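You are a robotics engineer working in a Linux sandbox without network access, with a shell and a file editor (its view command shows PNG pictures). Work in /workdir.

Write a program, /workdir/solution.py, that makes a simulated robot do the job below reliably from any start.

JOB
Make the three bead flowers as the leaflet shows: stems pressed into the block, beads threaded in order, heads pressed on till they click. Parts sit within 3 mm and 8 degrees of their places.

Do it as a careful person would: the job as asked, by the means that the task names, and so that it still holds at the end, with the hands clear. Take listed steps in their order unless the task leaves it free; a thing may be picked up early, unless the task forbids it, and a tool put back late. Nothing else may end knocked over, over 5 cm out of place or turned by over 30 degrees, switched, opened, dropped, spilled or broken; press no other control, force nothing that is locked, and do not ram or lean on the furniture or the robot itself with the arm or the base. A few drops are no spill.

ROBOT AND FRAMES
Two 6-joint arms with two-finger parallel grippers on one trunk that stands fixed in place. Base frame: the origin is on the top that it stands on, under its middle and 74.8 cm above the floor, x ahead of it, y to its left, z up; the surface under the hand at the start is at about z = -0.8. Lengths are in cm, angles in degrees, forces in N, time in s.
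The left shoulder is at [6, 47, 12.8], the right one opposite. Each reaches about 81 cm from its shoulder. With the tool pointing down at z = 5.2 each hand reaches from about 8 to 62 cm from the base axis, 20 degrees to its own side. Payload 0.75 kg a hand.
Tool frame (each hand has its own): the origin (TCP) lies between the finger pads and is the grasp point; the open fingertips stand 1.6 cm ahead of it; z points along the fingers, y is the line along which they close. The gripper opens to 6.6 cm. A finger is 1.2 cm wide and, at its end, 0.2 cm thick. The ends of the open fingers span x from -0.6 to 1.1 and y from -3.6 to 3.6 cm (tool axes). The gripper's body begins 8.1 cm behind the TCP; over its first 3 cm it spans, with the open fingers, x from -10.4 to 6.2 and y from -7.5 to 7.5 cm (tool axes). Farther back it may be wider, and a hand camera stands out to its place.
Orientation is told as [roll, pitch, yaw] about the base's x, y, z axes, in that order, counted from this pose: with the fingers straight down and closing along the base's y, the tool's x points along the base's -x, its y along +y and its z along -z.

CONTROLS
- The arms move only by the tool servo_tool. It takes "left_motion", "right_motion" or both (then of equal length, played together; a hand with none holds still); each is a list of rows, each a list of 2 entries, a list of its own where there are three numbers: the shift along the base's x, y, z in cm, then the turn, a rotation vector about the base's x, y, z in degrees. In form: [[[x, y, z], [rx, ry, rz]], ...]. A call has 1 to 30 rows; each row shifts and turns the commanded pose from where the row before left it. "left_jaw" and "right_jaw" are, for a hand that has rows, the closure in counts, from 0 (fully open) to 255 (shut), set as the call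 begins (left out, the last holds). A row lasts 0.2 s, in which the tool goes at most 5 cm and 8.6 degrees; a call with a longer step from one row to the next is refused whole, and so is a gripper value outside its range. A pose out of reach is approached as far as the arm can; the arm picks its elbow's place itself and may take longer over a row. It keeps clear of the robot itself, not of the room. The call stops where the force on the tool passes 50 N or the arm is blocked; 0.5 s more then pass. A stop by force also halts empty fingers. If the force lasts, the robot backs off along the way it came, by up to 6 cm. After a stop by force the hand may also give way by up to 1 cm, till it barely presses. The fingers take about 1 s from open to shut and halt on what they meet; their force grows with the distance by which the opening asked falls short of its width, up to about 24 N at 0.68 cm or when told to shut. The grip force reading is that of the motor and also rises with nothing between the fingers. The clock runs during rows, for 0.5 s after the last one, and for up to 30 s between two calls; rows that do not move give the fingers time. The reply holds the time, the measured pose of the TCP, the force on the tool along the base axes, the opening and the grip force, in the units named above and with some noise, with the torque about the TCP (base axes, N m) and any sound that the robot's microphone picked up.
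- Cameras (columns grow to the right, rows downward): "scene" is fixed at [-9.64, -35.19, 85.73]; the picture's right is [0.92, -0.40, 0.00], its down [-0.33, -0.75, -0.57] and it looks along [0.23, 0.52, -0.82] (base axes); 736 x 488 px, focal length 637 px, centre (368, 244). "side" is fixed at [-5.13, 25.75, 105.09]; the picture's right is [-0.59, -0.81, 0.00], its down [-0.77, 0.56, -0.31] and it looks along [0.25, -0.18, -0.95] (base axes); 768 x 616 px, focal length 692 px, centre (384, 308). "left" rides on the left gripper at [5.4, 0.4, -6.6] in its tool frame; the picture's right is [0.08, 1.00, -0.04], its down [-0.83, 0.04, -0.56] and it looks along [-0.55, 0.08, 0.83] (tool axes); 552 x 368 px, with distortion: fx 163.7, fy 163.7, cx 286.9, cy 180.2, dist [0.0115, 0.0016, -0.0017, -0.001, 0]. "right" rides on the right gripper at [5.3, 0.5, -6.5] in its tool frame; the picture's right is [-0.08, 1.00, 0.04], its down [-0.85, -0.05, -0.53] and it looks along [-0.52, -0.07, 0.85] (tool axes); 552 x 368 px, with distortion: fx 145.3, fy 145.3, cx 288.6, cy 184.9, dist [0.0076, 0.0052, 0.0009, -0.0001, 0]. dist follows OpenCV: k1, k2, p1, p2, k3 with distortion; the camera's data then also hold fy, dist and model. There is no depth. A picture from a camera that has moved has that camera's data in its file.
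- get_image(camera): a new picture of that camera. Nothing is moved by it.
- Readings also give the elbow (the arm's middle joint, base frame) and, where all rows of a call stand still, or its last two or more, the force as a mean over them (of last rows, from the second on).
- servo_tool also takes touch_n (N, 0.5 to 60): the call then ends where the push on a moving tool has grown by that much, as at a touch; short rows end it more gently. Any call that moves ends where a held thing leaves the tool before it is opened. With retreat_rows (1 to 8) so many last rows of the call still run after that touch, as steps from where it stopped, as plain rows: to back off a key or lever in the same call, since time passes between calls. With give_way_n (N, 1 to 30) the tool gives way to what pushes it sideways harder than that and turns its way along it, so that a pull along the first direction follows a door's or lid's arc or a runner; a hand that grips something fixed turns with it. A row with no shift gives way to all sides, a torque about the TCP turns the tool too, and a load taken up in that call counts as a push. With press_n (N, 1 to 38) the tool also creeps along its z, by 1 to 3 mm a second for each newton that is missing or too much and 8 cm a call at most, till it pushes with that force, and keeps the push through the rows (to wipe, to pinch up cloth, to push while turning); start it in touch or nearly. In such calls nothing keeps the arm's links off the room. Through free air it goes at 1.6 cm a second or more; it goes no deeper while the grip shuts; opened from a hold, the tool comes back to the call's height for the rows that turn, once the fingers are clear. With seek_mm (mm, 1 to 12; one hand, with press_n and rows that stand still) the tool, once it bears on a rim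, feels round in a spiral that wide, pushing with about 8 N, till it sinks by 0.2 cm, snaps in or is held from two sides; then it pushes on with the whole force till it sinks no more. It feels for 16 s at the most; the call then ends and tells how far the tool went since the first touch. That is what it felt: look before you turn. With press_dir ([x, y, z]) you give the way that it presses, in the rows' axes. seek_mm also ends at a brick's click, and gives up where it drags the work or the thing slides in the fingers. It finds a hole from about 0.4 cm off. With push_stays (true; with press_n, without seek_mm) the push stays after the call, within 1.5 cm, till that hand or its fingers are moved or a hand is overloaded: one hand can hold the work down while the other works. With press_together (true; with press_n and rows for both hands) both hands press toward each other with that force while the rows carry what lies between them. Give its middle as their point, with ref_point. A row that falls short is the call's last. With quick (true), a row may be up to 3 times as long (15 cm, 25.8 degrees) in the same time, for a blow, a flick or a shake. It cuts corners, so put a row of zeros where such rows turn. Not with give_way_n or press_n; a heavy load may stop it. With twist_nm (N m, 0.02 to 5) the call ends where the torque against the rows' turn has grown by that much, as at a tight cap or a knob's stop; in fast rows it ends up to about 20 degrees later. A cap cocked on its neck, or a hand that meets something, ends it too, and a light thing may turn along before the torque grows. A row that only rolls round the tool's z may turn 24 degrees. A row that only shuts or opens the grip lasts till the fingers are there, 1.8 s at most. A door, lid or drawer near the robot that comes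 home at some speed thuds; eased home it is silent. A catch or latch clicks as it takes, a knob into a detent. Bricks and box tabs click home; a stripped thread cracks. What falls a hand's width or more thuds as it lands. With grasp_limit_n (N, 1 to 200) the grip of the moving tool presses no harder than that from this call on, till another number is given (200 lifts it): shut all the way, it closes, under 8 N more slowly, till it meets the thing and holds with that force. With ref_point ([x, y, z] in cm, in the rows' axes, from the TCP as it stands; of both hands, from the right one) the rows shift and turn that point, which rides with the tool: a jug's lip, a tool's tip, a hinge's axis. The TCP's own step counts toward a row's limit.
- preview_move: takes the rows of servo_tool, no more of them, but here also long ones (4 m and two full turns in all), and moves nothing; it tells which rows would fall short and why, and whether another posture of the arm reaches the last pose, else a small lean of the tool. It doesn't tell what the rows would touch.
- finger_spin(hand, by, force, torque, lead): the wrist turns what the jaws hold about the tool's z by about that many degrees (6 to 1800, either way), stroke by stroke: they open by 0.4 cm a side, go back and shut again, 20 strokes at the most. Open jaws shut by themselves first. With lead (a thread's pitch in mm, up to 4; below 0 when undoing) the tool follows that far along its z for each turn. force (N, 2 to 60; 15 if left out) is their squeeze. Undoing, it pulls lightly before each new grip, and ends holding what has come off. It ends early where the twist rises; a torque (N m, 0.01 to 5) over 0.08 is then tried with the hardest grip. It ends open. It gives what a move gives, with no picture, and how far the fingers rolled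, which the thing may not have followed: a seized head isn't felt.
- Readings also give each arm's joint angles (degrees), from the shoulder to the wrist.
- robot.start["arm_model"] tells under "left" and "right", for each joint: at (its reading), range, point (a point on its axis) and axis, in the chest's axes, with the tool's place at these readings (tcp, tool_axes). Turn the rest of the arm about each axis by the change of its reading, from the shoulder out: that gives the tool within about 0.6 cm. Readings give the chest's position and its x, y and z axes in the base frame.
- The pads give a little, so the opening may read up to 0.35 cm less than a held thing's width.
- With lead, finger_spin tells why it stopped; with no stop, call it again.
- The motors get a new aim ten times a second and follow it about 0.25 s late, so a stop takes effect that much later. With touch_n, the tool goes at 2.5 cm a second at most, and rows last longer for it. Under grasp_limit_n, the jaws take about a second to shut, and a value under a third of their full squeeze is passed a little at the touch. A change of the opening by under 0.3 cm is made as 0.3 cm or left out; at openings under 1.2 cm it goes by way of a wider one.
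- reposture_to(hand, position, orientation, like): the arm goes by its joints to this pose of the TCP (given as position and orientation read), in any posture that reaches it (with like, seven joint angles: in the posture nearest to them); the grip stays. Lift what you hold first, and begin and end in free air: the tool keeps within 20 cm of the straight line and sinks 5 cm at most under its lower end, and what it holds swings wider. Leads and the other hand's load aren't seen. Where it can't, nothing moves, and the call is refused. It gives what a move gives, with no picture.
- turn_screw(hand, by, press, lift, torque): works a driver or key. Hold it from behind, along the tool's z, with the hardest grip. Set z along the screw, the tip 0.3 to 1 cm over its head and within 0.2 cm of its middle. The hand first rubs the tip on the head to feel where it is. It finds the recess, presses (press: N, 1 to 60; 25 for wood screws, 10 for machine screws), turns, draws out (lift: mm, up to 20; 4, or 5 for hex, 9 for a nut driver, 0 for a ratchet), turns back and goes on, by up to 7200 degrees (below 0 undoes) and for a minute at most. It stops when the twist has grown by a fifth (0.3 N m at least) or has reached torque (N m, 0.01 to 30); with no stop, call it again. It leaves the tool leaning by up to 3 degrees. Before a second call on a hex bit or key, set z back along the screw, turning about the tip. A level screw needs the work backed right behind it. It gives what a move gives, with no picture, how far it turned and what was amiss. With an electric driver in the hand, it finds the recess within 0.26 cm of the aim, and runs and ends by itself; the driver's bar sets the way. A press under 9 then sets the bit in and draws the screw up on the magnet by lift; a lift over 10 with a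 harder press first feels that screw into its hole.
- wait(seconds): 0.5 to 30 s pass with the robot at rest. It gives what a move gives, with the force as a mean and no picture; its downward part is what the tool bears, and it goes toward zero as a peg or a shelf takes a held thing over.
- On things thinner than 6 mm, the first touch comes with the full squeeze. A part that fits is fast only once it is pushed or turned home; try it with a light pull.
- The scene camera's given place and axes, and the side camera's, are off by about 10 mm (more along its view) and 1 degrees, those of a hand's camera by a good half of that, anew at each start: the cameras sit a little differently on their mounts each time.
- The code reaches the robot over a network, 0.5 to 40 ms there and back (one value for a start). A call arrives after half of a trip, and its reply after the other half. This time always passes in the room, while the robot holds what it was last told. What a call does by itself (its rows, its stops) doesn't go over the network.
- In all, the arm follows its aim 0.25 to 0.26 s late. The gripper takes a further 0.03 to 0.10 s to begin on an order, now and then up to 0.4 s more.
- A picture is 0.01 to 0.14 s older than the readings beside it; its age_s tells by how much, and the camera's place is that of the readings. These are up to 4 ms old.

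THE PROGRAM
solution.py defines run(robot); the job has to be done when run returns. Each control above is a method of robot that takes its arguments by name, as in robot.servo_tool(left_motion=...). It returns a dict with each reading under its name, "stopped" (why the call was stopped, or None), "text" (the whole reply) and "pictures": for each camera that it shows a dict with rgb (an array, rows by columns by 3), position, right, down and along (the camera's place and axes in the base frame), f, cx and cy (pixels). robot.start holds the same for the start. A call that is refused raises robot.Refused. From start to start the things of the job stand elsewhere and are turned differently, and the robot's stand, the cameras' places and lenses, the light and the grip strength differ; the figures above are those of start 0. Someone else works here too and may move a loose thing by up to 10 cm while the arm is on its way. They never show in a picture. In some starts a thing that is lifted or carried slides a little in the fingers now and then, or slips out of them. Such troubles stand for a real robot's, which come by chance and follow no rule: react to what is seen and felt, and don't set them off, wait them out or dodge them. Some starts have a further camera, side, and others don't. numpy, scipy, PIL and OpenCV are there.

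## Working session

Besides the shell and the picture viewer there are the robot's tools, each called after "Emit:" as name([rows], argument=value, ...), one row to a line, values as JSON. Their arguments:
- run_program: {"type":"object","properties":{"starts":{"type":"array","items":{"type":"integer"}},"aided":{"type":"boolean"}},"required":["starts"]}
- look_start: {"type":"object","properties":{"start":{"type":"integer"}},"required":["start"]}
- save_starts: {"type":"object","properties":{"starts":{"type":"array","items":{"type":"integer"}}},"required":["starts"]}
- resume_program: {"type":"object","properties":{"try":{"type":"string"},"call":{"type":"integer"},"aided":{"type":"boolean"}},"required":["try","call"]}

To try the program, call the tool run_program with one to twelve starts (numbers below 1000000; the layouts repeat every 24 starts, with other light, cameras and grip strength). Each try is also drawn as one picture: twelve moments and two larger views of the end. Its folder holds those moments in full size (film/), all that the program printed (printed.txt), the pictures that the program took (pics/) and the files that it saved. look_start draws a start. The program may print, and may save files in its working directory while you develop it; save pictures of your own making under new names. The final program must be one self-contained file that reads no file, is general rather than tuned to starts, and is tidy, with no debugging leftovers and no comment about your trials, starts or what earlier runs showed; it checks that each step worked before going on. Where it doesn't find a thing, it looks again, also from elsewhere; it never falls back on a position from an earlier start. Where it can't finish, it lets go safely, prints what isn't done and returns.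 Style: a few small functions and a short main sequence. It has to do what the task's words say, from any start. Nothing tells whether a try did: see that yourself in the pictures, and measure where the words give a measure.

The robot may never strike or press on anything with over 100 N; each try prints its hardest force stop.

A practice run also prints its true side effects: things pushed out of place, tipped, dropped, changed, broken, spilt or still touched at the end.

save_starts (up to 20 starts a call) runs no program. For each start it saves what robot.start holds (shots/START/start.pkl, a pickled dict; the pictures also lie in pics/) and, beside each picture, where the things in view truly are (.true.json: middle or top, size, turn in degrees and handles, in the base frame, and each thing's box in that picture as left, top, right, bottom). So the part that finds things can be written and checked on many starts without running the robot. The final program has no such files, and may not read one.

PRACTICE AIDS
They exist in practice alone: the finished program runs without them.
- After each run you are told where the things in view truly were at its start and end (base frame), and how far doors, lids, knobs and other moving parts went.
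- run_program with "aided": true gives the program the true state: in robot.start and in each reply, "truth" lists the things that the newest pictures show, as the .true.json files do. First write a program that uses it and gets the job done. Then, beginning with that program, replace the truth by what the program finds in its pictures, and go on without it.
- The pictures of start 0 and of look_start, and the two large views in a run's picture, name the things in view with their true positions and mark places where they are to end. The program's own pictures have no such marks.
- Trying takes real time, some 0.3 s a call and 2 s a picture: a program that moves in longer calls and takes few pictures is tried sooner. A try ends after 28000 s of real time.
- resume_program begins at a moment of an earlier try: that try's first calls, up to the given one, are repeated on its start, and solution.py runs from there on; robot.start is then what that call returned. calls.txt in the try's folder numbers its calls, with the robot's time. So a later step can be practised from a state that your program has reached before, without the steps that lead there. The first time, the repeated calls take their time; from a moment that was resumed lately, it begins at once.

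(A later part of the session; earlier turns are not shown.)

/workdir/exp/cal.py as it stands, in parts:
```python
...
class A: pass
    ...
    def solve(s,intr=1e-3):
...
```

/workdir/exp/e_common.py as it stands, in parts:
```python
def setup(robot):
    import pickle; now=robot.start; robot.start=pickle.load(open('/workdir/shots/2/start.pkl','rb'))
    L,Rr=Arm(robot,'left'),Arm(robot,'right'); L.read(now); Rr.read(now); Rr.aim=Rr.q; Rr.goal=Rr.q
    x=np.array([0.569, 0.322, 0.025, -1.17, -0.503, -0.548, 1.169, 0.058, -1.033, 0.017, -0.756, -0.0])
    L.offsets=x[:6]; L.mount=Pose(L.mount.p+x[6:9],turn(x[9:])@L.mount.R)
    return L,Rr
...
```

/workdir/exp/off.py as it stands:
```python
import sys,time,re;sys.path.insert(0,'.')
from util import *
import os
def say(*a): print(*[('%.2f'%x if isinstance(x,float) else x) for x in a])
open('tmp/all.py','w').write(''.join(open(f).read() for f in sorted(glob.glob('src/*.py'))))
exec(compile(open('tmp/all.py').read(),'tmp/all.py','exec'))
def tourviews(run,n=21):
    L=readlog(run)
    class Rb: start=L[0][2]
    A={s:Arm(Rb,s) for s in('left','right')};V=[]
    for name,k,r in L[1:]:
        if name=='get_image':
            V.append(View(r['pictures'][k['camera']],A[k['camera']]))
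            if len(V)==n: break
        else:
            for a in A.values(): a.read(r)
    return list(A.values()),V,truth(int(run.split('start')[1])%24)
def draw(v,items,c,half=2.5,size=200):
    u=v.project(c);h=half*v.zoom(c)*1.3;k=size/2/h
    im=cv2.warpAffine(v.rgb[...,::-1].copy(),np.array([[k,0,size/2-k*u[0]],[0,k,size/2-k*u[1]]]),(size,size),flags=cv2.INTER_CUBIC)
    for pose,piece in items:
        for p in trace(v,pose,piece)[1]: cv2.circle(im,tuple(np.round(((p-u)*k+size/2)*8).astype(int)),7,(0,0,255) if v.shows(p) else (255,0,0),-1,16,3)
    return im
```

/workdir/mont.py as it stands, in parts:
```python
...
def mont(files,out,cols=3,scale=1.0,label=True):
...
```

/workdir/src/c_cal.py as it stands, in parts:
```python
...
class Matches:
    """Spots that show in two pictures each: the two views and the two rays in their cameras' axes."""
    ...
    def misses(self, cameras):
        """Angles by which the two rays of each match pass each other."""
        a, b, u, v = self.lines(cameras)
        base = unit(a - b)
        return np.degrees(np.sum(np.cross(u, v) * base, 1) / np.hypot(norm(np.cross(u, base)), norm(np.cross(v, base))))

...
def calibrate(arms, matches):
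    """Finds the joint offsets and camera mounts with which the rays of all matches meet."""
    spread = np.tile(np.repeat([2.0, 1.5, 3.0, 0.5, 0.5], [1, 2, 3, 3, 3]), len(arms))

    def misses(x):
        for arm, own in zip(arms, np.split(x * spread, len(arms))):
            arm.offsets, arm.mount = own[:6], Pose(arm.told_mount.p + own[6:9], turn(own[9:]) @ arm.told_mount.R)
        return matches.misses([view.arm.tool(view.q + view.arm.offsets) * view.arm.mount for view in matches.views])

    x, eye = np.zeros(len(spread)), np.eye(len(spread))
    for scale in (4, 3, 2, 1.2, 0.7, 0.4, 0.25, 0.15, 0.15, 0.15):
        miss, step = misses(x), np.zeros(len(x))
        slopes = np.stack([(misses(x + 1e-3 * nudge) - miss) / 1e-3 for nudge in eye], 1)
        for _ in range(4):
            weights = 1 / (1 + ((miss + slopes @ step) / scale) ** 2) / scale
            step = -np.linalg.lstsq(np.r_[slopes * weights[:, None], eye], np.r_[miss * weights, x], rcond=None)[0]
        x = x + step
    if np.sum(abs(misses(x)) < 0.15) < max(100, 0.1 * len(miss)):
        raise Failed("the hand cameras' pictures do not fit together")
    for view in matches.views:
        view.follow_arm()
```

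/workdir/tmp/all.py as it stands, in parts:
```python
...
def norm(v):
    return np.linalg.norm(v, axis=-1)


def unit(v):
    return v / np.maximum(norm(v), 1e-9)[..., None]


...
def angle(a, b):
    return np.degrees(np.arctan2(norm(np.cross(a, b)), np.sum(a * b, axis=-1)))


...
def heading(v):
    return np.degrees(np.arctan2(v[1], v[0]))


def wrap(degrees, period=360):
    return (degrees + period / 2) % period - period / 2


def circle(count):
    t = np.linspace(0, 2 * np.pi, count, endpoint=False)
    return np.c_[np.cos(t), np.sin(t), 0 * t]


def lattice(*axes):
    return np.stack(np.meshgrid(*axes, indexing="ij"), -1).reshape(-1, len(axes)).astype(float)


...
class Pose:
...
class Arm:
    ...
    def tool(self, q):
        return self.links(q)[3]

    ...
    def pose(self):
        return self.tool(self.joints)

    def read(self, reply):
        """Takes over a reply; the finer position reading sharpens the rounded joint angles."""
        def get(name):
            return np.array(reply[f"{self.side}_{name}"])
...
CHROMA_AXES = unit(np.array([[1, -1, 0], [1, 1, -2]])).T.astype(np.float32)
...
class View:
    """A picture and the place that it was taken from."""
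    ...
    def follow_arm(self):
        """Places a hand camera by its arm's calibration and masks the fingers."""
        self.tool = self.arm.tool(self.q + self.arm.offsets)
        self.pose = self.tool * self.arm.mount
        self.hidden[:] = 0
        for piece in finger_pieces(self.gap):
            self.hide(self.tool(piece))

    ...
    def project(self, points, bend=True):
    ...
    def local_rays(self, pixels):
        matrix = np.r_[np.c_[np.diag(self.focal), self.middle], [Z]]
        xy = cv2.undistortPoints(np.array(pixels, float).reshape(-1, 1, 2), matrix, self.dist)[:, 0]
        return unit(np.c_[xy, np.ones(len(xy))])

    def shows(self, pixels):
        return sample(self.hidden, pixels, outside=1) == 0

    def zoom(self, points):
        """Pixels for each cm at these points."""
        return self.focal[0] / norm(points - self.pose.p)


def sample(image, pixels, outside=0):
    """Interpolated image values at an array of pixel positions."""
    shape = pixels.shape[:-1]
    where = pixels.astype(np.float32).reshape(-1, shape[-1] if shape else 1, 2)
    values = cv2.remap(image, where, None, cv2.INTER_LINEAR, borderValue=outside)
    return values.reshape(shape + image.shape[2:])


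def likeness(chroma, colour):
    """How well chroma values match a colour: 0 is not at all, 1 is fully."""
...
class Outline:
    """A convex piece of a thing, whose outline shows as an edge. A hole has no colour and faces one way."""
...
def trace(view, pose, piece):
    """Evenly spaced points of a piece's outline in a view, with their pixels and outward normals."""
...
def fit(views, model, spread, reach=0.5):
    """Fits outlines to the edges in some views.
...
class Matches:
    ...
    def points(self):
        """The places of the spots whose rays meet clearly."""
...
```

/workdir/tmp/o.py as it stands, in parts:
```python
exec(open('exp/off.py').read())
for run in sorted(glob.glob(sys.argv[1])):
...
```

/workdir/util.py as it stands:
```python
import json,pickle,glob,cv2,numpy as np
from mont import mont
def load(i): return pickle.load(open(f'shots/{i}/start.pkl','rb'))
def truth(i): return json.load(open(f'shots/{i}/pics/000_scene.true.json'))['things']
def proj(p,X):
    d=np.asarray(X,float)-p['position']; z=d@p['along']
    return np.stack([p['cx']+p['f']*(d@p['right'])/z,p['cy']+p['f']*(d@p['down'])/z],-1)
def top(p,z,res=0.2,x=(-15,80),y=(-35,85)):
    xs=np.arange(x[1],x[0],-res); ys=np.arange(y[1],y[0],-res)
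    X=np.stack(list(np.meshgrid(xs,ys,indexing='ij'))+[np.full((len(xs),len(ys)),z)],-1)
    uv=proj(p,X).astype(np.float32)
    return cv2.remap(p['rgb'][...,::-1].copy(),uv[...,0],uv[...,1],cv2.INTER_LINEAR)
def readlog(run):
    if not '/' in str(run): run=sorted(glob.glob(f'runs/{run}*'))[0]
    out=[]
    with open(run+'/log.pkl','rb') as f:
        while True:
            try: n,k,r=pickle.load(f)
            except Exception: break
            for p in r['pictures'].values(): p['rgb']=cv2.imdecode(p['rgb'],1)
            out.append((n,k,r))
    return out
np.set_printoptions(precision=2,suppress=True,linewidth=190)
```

View /workdir/tmp/a.png

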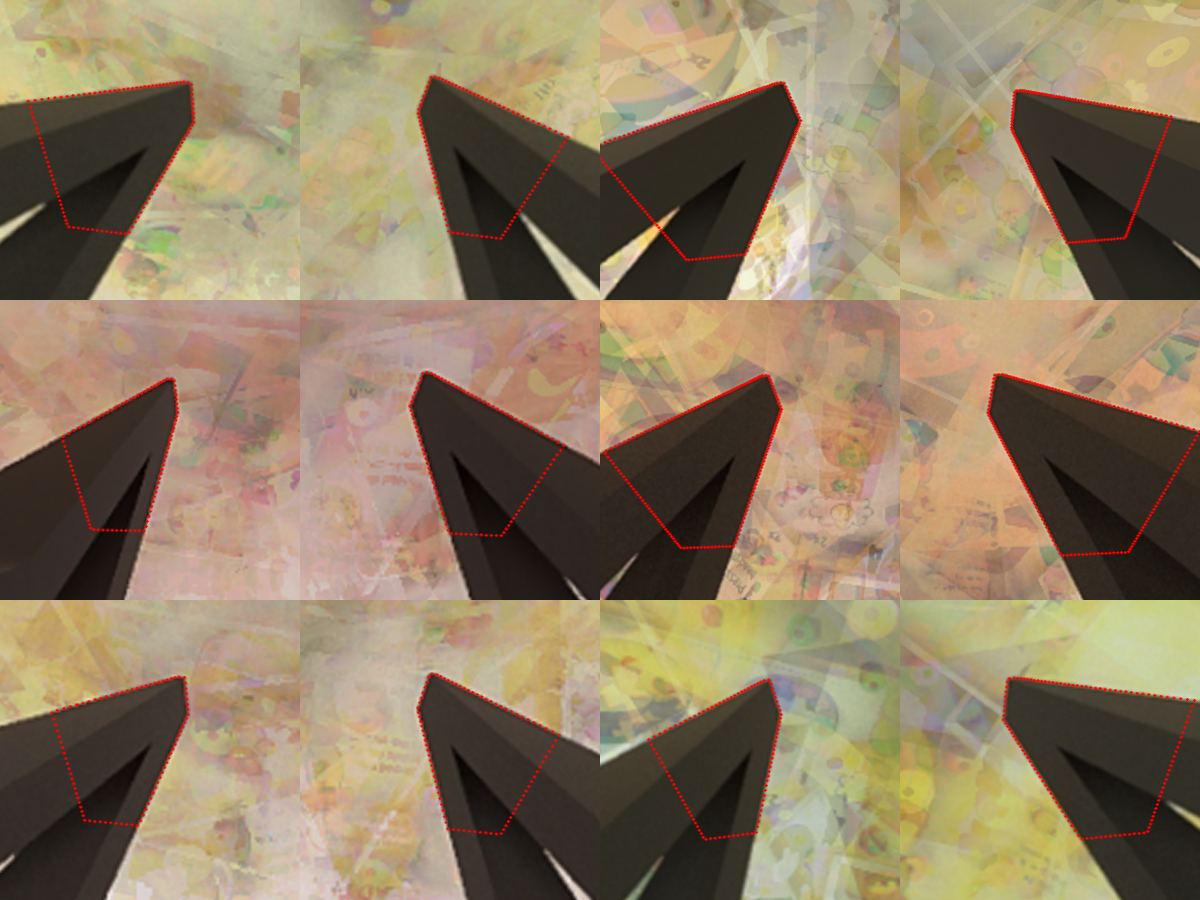

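```bash
cd /workdir && sed -i 's/(m-m0)\*\[1,1,1,1,3,1,1,1,30,30,30\]/(m-m0)*[1,3000,1,1,3,1,1,1,30,30,30]/; s/;print(d,d.std(0))/;print(d.mean(0),d.std(0))/; s/loss=.soft_l1.,//' tmp/t.py && python3 tmp/t.py; cp tmp/t.py exp/fingerfit.py
cat > tmp/t.py <<'E'
exec(open('exp/off.py').read())
src=open('src/c_cal.py').read()
for sched in ['(4, 3, 2, 1.2, 0.7, 0.4, 0.25, 0.15, 0.15, 0.15)','np.geomspace(4,.12,20)','np.geomspace(2,.12,20)']:
  for pw in (1,.5):
    exec(src.replace('(4, 3, 2, 1.2, 0.7, 0.4, 0.25, 0.15, 0.15, 0.15)',sched).replace('** 2) / scale','** 2)**pw / scale'))
    A,V,T=tourviews('runs/021_start51',19);M=Matches(V);calibrate(A,M);m=M.misses([v.pose for v in V]);print(sched,pw,(abs(m)<.15).sum(),A[0].offsets,A[1].offsets)
A,V,T=tourviews('runs/022_start75');M=Matches(V);calibrate(A,M);print(A[0].offsets,A[1].offsets)
E
python3 tmp/t.py
```

```text
[ 1.51  3.3  -0.14  0.85  0.15 -1.04  1.53  1.3   0.2   0.    0.  ] 0.17158695476007224
[ 0.   -0.07  0.05 -0.01  0.   -0.14] [0.09 0.1  0.07 0.14 0.15 0.37]
[0.48 0.33 0.64] [-0.01 -0.1  -0.12]
(4, 3, 2, 1.2, 0.7, 0.4, 0.25, 0.15, 0.15, 0.15) 1 785 [-0.02 -0.84 -0.03 -1.09  1.78 -1.96] [ 0.67 -0.68  1.9  -0.48 -2.07 -2.77]
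(4, 3, 2, 1.2, 0.7, 0.4, 0.25, 0.15, 0.15, 0.15) 0.5 748 [-0.16 -0.96 -0.02 -1.03  1.71 -2.14] [ 0.4  -0.35  1.24 -0.36 -1.5  -3.  ]
np.geomspace(4,.12,20) 1 772 [ 0.05 -0.71 -0.19 -1.13  2.01 -1.79] [ 0.82 -0.97  2.34 -0.51 -2.42 -2.74]
np.geomspace(4,.12,20) 0.5 753 [-0.15 -0.94 -0.04 -1.04  1.73 -2.13] [ 0.42 -0.37  1.33 -0.38 -1.59 -3.  ]
np.geomspace(2,.12,20) 1 777 [ 0.06 -0.61 -0.22 -1.14  2.04 -1.74] [ 0.83 -1.07  2.53 -0.51 -2.58 -2.74]
np.geomspace(2,.12,20) 0.5 755 [-0.15 -0.94 -0.03 -1.04  1.73 -2.12] [ 0.42 -0.37  1.35 -0.38 -1.62 -3.  ]
[-0.36 -0.35  0.65 -0.68  1.14 -1.92] [ 0.67  0.08 -0.44 -0.17 -0.25 -2.8 ]
```

```bash
cd /workdir && cat > tmp/t.py <<'E'
exec(open('exp/off.py').read())
for run in sorted(glob.glob('runs/02[12]*')):
    L=readlog(run);P=[r['pictures']['left'] for n,k,r in L if n=='get_image' and 'left' in r['pictures']]
    p=P[0];print(run,p['rgb'].shape,p['f'],p.get('model'),p.get('dist'),np.array([q['age_s'] for q in P])[:5],p.keys() if run.endswith('51') else '')
E
python3 tmp/t.py
```

```text
runs/021_start48 (368, 552, 3) 145.9 radial [ 0.01  0.01 -0.   -0.    0.  ] [0.07 0.08 0.09 0.09 0.09] 
runs/021_start49 (368, 552, 3) 156.0 radial [-0.01  0.01 -0.   -0.    0.  ] [0.04 0.04 0.05 0.04 0.05] 
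runs/021_start51 (368, 552, 3) 195.5 radial [ 0.   -0.01  0.   -0.    0.  ] [0.13 0.13 0.13 0.13 0.13] dict_keys(['position', 'right', 'down', 'along', 'f', 'cx', 'cy', 'fy', 'dist', 'model', 'age_s', 'rgb'])
runs/021_start52 (368, 552, 3) 162.0 radial [ 0.06 -0.01 -0.    0.    0.  ] [0.05 0.03 0.02 0.03 0.04] 
runs/022_start72 (368, 552, 3) 160.2 radial [-0.01  0.01 -0.   -0.    0.  ] [0.02 0.04 0.02 0.03 0.02] 
runs/022_start73 (368, 552, 3) 194.8 radial [ 0.06 -0.02  0.    0.    0.  ] [0.04 0.03 0.04 0.04 0.02] 
runs/022_start74 (368, 552, 3) 162.4 radial [ 0.02 -0.01  0.   -0.    0.  ] [0.01 0.02 0.02 0.04 0.04] 
runs/022_start75 (368, 552, 3) 175.6 radial [ 0.04 -0.01  0.   -0.    0.  ] [0.04 0.03 0.03 0.03 0.04] 
runs/022_start76 (368, 552, 3) 175.0 radial [ 0.03 -0.01 -0.    0.    0.  ] [0.1  0.1  0.1  0.1  0.08] 
runs/022_start77 (368, 552, 3) 165.4 radial [-0.01 -0.   -0.   -0.    0.  ] [0.03 0.03 0.02 0.02 0.04] 
runs/022_start78 (368, 552, 3) 159.8 radial [ 0.02 -0.    0.    0.    0.  ] [0.05 0.03 0.02 0.03 0.04] 
runs/022_start79 (368, 552, 3) 194.0 radial [ 0.05 -0.02 -0.    0.    0.  ] [0.1  0.11 0.13 0.1  0.11] 
runs/022_start80 (368, 552, 3) 162.3 radial [ 0.01  0.   -0.   -0.    0.  ] [0.03 0.05 0.02 0.04 0.02] 
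runs/022_start81 (368, 552, 3) 171.9 radial [ 0.03 -0.01 -0.   -0.    0.  ] [0.03 0.04 0.03 0.04 0.04] 
runs/022_start82 (368, 552, 3) 185.3 radial [-0.01 -0.   -0.    0.    0.  ] [0.03 0.03 0.04 0.04 0.05] 
runs/022_start83 (368, 552, 3) 196.5 radial [-0.02 -0.   -0.   -0.    0.  ] [0.05 0.03 0.04 0.05 0.06] 
```

```bash
cd /workdir
cat >> exp/off.py <<'E'
def caltour(run,n=21):
    f='tmp/cal_%s.pkl'%run.split('/')[-1]
    A,V,T=tourviews(run,n)
    if not os.path.exists(f):
        M=Matches(V);calibrate(A,M);pickle.dump(([(a.offsets,a.mount.p,a.mount.R) for a in A],M.points()),open(f,'wb'))
    c,P=pickle.load(open(f,'rb'))
    for a,(o,p,R) in zip(A,c): a.offsets,a.mount=o,Pose(p,R)
    for v in V: v.follow_arm()
    return A,V,T,P
E
cat > tmp/t.py <<'E'
exec(open('exp/off.py').read())
import warnings;warnings.simplefilter('ignore')
ims=[]
xs,ys=np.arange(72,-6,-.3),np.arange(70,-30,-.3)
for run in sorted(glob.glob('runs/022*')):
    A,V,T,P=caltour(run)
    G=lattice(xs,ys,[T[0]['foot_top_z'][0]+1.2]).reshape(len(xs),len(ys),3);S=[]
    for v in V:
        u=v.project(G);s=sample(v.rgb,u).astype(np.float32);s[~v.shows(u)|(angle(v.pose.p-G,Z)>55)]=np.nan;S.append(s)
    ims.append(np.nan_to_num(np.nanmedian(S,0)).astype(np.uint8)[...,::-1])
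mont(ims,'tmp/a.png',4,1.2)
E
time python3 tmp/t.py
```

```text
real	0m25.336s
user	0m39.443s
sys	0m0.987s
```

View /workdir/tmp/a.png

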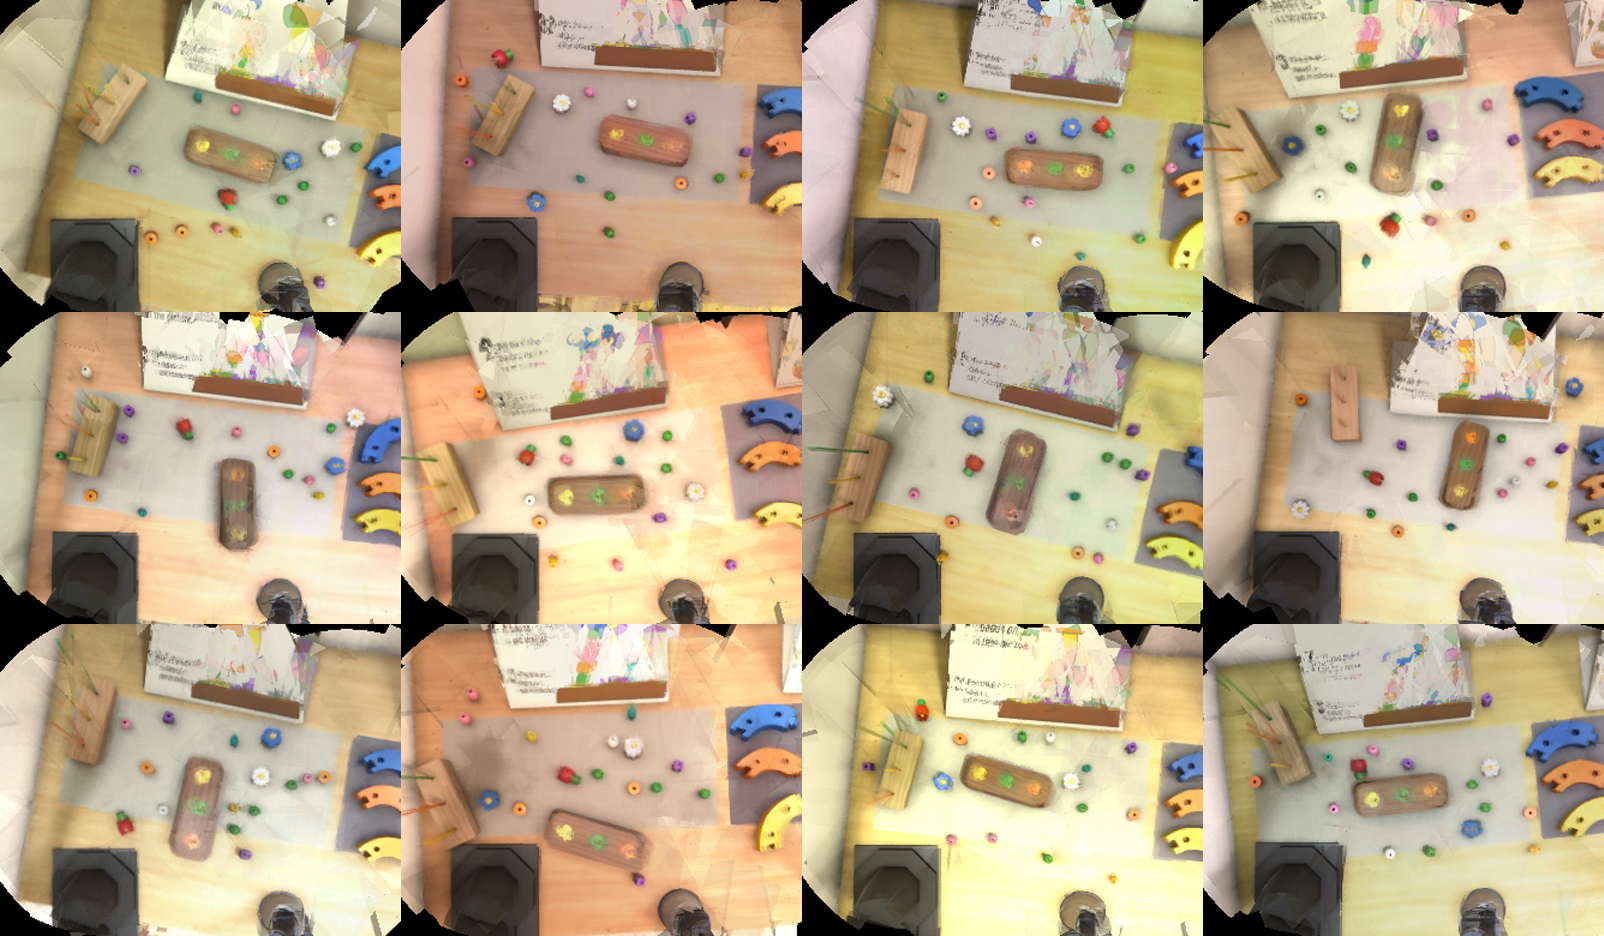

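```bash
cd /workdir && cat > tmp/t.py <<'E'
exec(open('exp/off.py').read())
names=[None,'green','orange','pink','purple','green','yellow','orange','white','teal','pink','purple','green',None,'blue']
D=[]
hole=Outline(circle(16)*.36,None,Z)
for run in sorted(glob.glob('runs/022*')):
    A,V,T,P=caltour(run)
    for a in A:
        vs=[v for v in V if v.arm is a]
        med=np.median([v.rgb for v in vs],0);m=cv2.erode(vs[0].hidden,np.ones((9,9)))>0
        px=med[m];fing=px[px.mean(1)<np.percentile(px.mean(1),70)].mean(0)
        G=lattice(np.arange(27,38,.5),np.arange(-12,42,.5),[-.4]);S=np.concatenate([sample(v.rgb,v.project(G))[v.shows(v.project(G))] for v in vs]).astype(float)
        S=S[S.max(1)<250];ch=np.log(S+1)@CHROMA_AXES;c=np.median(ch,0)
        for r in(.2,.1,.07,.05): c=np.median(ch[norm(ch-c)<r],0)
        cols=[]
        for k,n in enumerate(names):
            if not n: continue
            c0=np.array(T[k]['centre'][:2]+[T[k]['foot_top_z'][1]]);ws=[v for v in vs if v.shows(v.project(c0)) and angle(v.pose.p-c0,Z)<45]
            if len(ws)<2: continue
            if n!='blue':
                x,s=fit(ws,lambda x,v:[(Pose(c0+x),hole)],[.6]*3,.8)
                if s<.7: continue
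                c0=c0+x
            pts=c0+circle(16)*(1.5 if n=='blue' else .75)-Z*.3
            cols.append((n,np.median(np.concatenate([sample(v.rgb,v.project(pts)) for v in ws]),0)))
        D.append((run,a.side,fing,c,cols));print(run[-2:],a.side,fing,np.log(fing)@CHROMA_AXES,c)
pickle.dump(D,open('tmp/col.pkl','wb'))
for name,w in(('none',(0,0)),('finger',(1,0)),('mat',(0,1)),('both',(.5,.5))):
    print(name);R={}
    for run,side,f,c,cols in D:
        cast=w[0]*np.log(f)@CHROMA_AXES+w[1]*c;g=np.exp(-CHROMA_AXES@cast);g/=g.min()
        for n,rgb in cols: R.setdefault(n,[]).append(np.log(np.minimum(rgb*g,255)+8)@CHROMA_AXES)
    for n,c in R.items():
        c=np.array(c);h=heading(c.mean(0));hs=wrap(heading(c.T)-h);print('  %-7s n%3d hue %4.0f (%4.0f %4.0f) sat %.2f (%.2f %.2f)'%(n,len(c),h,hs.min(),hs.max(),norm(c.mean(0)),norm(c).min(),norm(c).max()))
E
time python3 tmp/t.py
```

```text
72 left [47.68 44.87 35.98] [0.04 0.21] [-0.    0.15]
72 right [46.28 42.45 34.46] [0.06 0.21] [0.01 0.13]
73 left [43.26 34.87 30.69] [0.15 0.19] [0.1  0.09]
73 right [43.26 35.82 28.05] [0.13 0.28] [0.09 0.17]
74 left [48.87 42.14 37.9 ] [0.1  0.15] [0.04 0.12]
74 right [45.58 43.42 35.45] [0.03 0.19] [-0.03  0.14]
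75 left [46.53 41.69 32.11] [0.08 0.26] [0.01 0.13]
75 right [38.14 31.15 25.26] [0.14 0.25] [0.07 0.08]
76 left [43.28 39.97 32.94] [0.06 0.19] [0.02 0.08]
76 right [45.43 41.11 38.57] [0.07 0.09] [0.04 0.01]
77 left [54.86 47.56 36.98] [0.1  0.26] [0.08 0.17]
77 right [53.22 38.66 28.03] [0.23 0.39] [0.18 0.25]
78 left [40.97 36.64 32.27] [0.08 0.15] [0.02 0.1 ]
78 right [37.27 36.36 29.  ] [0.02 0.19] [-0.04  0.15]
79 left [42.12 36.   31.82] [0.11 0.16] [0.04 0.07]
79 right [47.46 40.87 34.74] [0.11 0.19] [0.03 0.09]
80 left [44.41 40.35 34.64] [0.07 0.16] [0.01 0.07]
80 right [43.   38.56 33.7 ] [0.08 0.15] [0.01 0.07]
81 left [51.22 40.57 33.34] [0.16 0.26] [0.12 0.18]
81 right [56.64 48.36 40.43] [0.11 0.21] [0.08 0.15]
82 left [58.06 52.09 38.08] [0.08 0.3 ] [0.01 0.19]
82 right [46.48 39.99 31.  ] [0.11 0.27] [0.02 0.16]
83 left [42.59 39.24 34.86] [0.06 0.13] [-0.01  0.05]
83 right [46.18 40.93 36.08] [0.09 0.15] [0.02 0.07]
none
  green   n 49 hue  133 ( -14   17) sat 0.49 (0.35 0.63)
  orange  n 28 hue   67 ( -17    8) sat 0.65 (0.33 1.63)
  pink    n 29 hue   16 ( -20   14) sat 0.31 (0.22 0.45)
  yellow  n 14 hue   80 (  -6    5) sat 0.64 (0.35 1.01)
  teal    n 13 hue -165 ( -14   13) sat 0.35 (0.15 0.48)
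  purple  n 29 hue  -39 ( -17   19) sat 0.38 (0.22 0.51)
  blue    n 16 hue -113 ( -51   13) sat 0.35 (0.01 0.50)
  white   n 10 hue   80 (-119   51) sat 0.03 (0.01 0.07)
finger
  green   n 49 hue  158 ( -14   14) sat 0.46 (0.35 0.59)
  orange  n 28 hue   68 ( -19   11) sat 0.45 (0.12 1.53)
  pink    n 29 hue  -24 ( -27   19) sat 0.23 (0.14 0.32)
  yellow  n 14 hue   87 (  -7   20) sat 0.45 (0.11 0.83)
  teal    n 13 hue -146 (  -5   10) sat 0.51 (0.32 0.61)
  purple  n 29 hue  -64 (  -7   18) sat 0.44 (0.29 0.58)
  blue    n 16 hue -115 (  -7    7) sat 0.52 (0.18 0.74)
  white   n 10 hue -134 ( -16   26) sat 0.06 (0.00 0.15)
mat
  green   n 49 hue  146 ( -14   14) sat 0.45 (0.31 0.58)
  orange  n 28 hue   66 ( -18   12) sat 0.54 (0.21 1.59)
  pink    n 29 hue   -5 ( -24   18) sat 0.27 (0.16 0.36)
  yellow  n 14 hue   82 (  -8    7) sat 0.53 (0.23 0.90)
  teal    n 13 hue -150 (  -7    7) sat 0.42 (0.21 0.53)
  purple  n 29 hue  -55 (  -7   10) sat 0.42 (0.33 0.53)
  blue    n 16 hue -111 (  -7   11) sat 0.45 (0.08 0.65)
  white   n 10 hue -111 ( -39   81) sat 0.04 (0.00 0.09)
both
  green   n 49 hue  152 ( -14   14) sat 0.45 (0.33 0.58)
  orange  n 28 hue   67 ( -16   12) sat 0.50 (0.18 1.56)
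  pink    n 29 hue  -15 ( -18   18) sat 0.25 (0.15 0.34)
  yellow  n 14 hue   84 (  -8    6) sat 0.49 (0.17 0.87)
  teal    n 13 hue -148 (  -6    8) sat 0.47 (0.26 0.57)
  purple  n 29 hue  -60 (  -7   14) sat 0.43 (0.31 0.55)
  blue    n 16 hue -113 (  -5    8) sat 0.49 (0.12 0.70)
  white   n 10 hue -126 ( -24   18) sat 0.05 (0.00 0.12)
real	0m9.172s
user	0m9.251s
sys	0m0.120s
```

```bash
cd /workdir && ls runs/020_start2/*.png | head -30; cat > tmp/t.py <<'E'
exec(open('exp/off.py').read())
exec(open('exp/e_common.py').read())
L=readlog('020')
class Rb: start=L[0][2]
A,R=setup(Rb);V=[]
for name,k,r in L[1:]:
    if name=='get_image':
        if k['camera']=='left': V.append(View(r['pictures']['left'],A));print(len(V)-1,V[-1].tool.p,V[-1].gap)
    else: A.read(r)
for v in V: v.arm=None
pickle.dump(V,open('tmp/v020.pkl','wb'))
mont([v.rgb[...,::-1] for v in V],'tmp/a.png',4,.7)
E
python3 tmp/t.py
```

```text
runs/020_start2/005_right_under.png
runs/020_start2/013_left_over.png
runs/020_start2/027_left_done.png
runs/020_start2/029_left_tulip.png
runs/020_start2/031_left_tulip.png
runs/020_start2/033_left_tulip.png
runs/020_start2/035_left_tulip.png
runs/020_start2/039_left_daisy.png
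runs/020_start2/041_left_daisy.png
runs/020_start2/043_left_daisy.png
runs/020_start2/045_left_daisy.png
runs/020_start2/048_left_stems.png
runs/020_start2/050_left_stems.png
runs/020_start2/052_left_stems.png
runs/020_start2/film.png
0 [29.42  0.24 13.24] 4.41
1 [29.32  0.34 16.75] 6.59
2 [40.   -3.8  16.41] 6.59
3 [39.87 -4.09  9.8 ] 6.59
4 [41.01 -2.86  8.47] 6.59
5 [38.61 -7.04 13.33] 6.59
6 [40.11 29.81  7.8 ] 6.59
7 [40.11 29.83  5.75] 6.59
8 [39.17 29.79  5.68] 6.59
9 [38.91 28.9   6.48] 6.59
10 [33.98 37.84 17.62] 6.59
11 [29.85 37.97 17.66] 6.59
12 [37.82 36.97 18.52] 6.59
```

View /workdir/tmp/a.png

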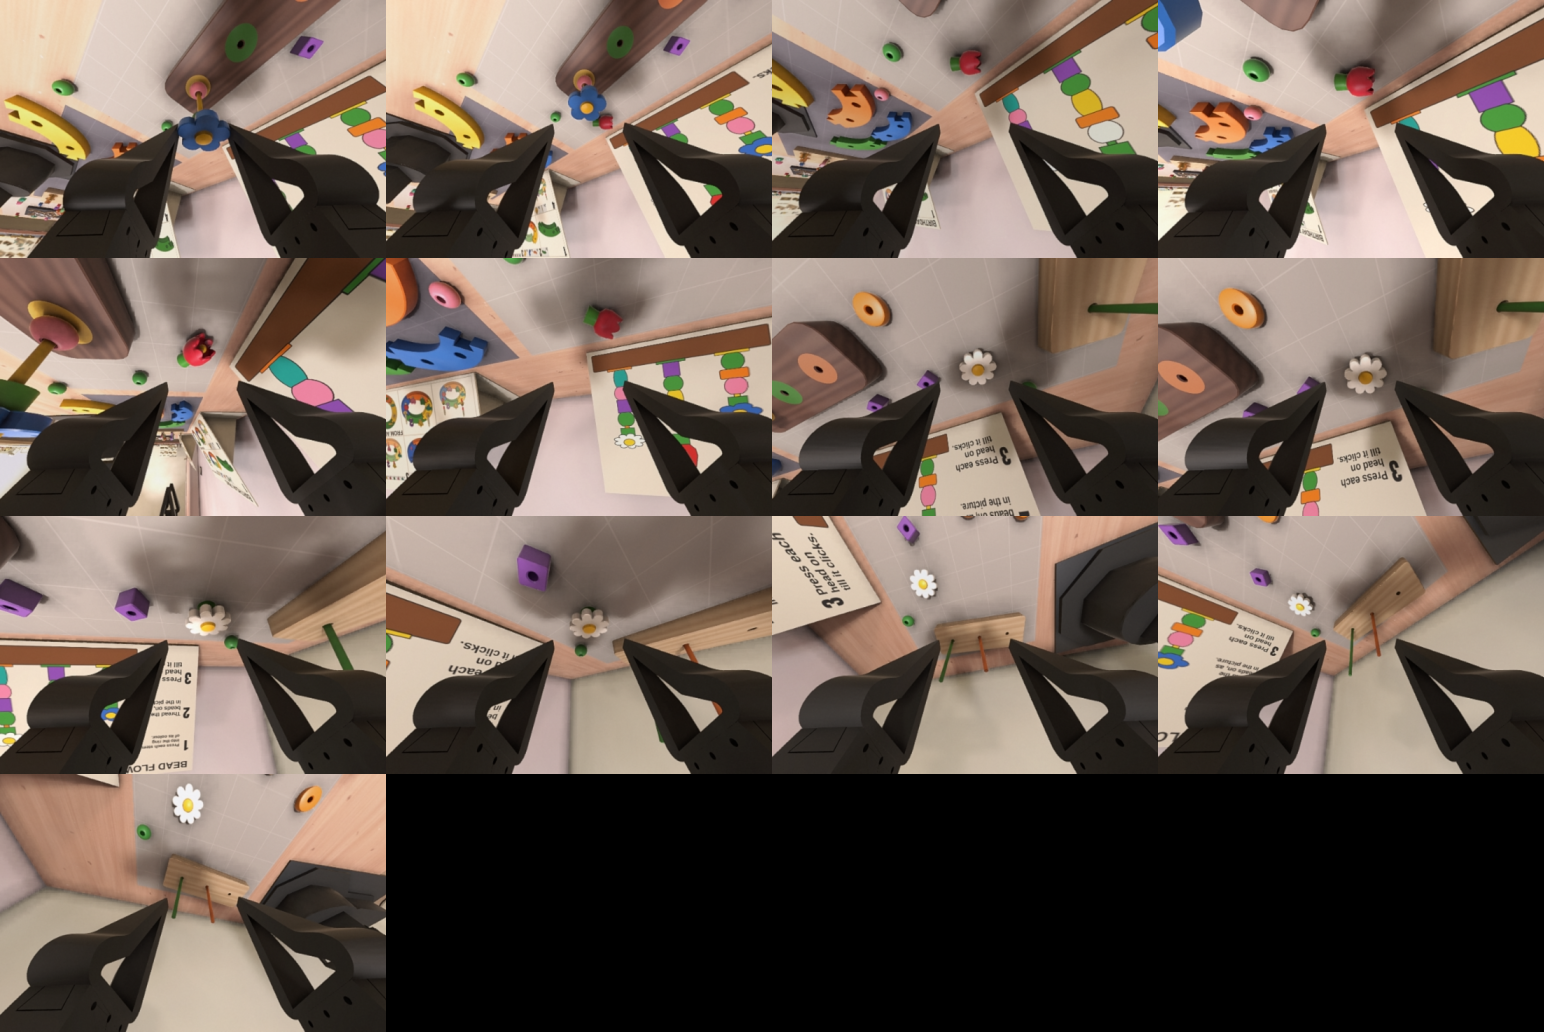

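```bash
cd /workdir && cat >> exp/off.py <<'E'
def facing(v,c,half=3.5,size=350,items=(),grid=False,up=Z):
    """virtual crop looking straight at c"""
    c=np.array(c,float);d=unit(c-v.pose.p);r=unit(np.cross(d,up+.01*X));u=np.cross(r,d);t=np.linspace(-half,half,size)
    im=cv2.remap(v.rgb[...,::-1].copy(),v.project(c+t[None,:,None]*r-t[:,None,None]*u).astype(np.float32),None,cv2.INTER_CUBIC);k=(size-1)/2/half
    if grid:
        for a,b in lattice(*[np.arange(-int(half),half)]*2): cv2.circle(im,(int((a+half)*k+.5),int((b+half)*k+.5)),2 if a==b==0 else 1,(255,0,0),-1)
    for pose,piece in items:
        pts,px,_=trace(v,pose,piece)
        for p,ok in zip(pose(pts)-v.pose.p,v.shows(px)):
            p=p*norm(c-v.pose.p)/(p@d);cv2.circle(im,(int((p@r+half)*k*8),int((half-p@u)*k*8)),7,(0,0,255) if ok else (255,0,0),-1,16,3)
    return im
E
cat > tmp/t.py <<'E'
exec(open('exp/off.py').read())
V=pickle.load(open('tmp/v020.pkl','rb'))
def tri(vs,col,c):
    for it in range(3):
        Am,b=np.zeros((3,3)),np.zeros(3)
        for v in vs:
            m=likeness(v.chroma-[.05,.1],col)>.5;yx=np.argwhere(m)[:,::-1];yx=yx[norm(yx-v.project(c))<3*v.zoom(c)];d=v.pose.R@v.local_rays(yx).mean(0);d=unit(d);N=np.eye(3)-np.outer(d,d);Am+=N;b+=N@v.pose.p
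        c=np.linalg.solve(Am,b)
    return c
ct=tri(V[2:6],'red',np.array([41,-5,2.]));cd=tri(V[6:10],'yellow',np.array([40.5,30,2.6]));print(ct,cd,truth(2)[0],truth(2)[14])
mont([facing(v,ct,grid=True) for v in V[2:6]]+[facing(v,cd,grid=True) for v in V[6:10]]+[facing(V[0],V[0].tool([.2,0,.8]),grid=True),facing(V[1],[29.3,.2,11],grid=True)],'tmp/a.png',4)
E
python3 tmp/t.py
```

```text
[40.68 -4.48  1.3 ] [40.4  30.44  1.92] {'name': 'flower block', 'centre': [29.8, 7.4, 1.2], 'size': [22.8, 8.3, 3.3], 'yaw': 86.0, 'tilt': 0, 'foot_top_z': [-0.4, 2.9], 'box': [325, 161, 431, 264]} {'name': 'forget-me-not head', 'centre': [40.0, 3.2, 1.1], 'size': [4.7, 4.7, 3.0], 'yaw': 86.0, 'tilt': 0, 'foot_top_z': [-0.4, 2.6], 'box': [417, 179, 441, 201]}
```

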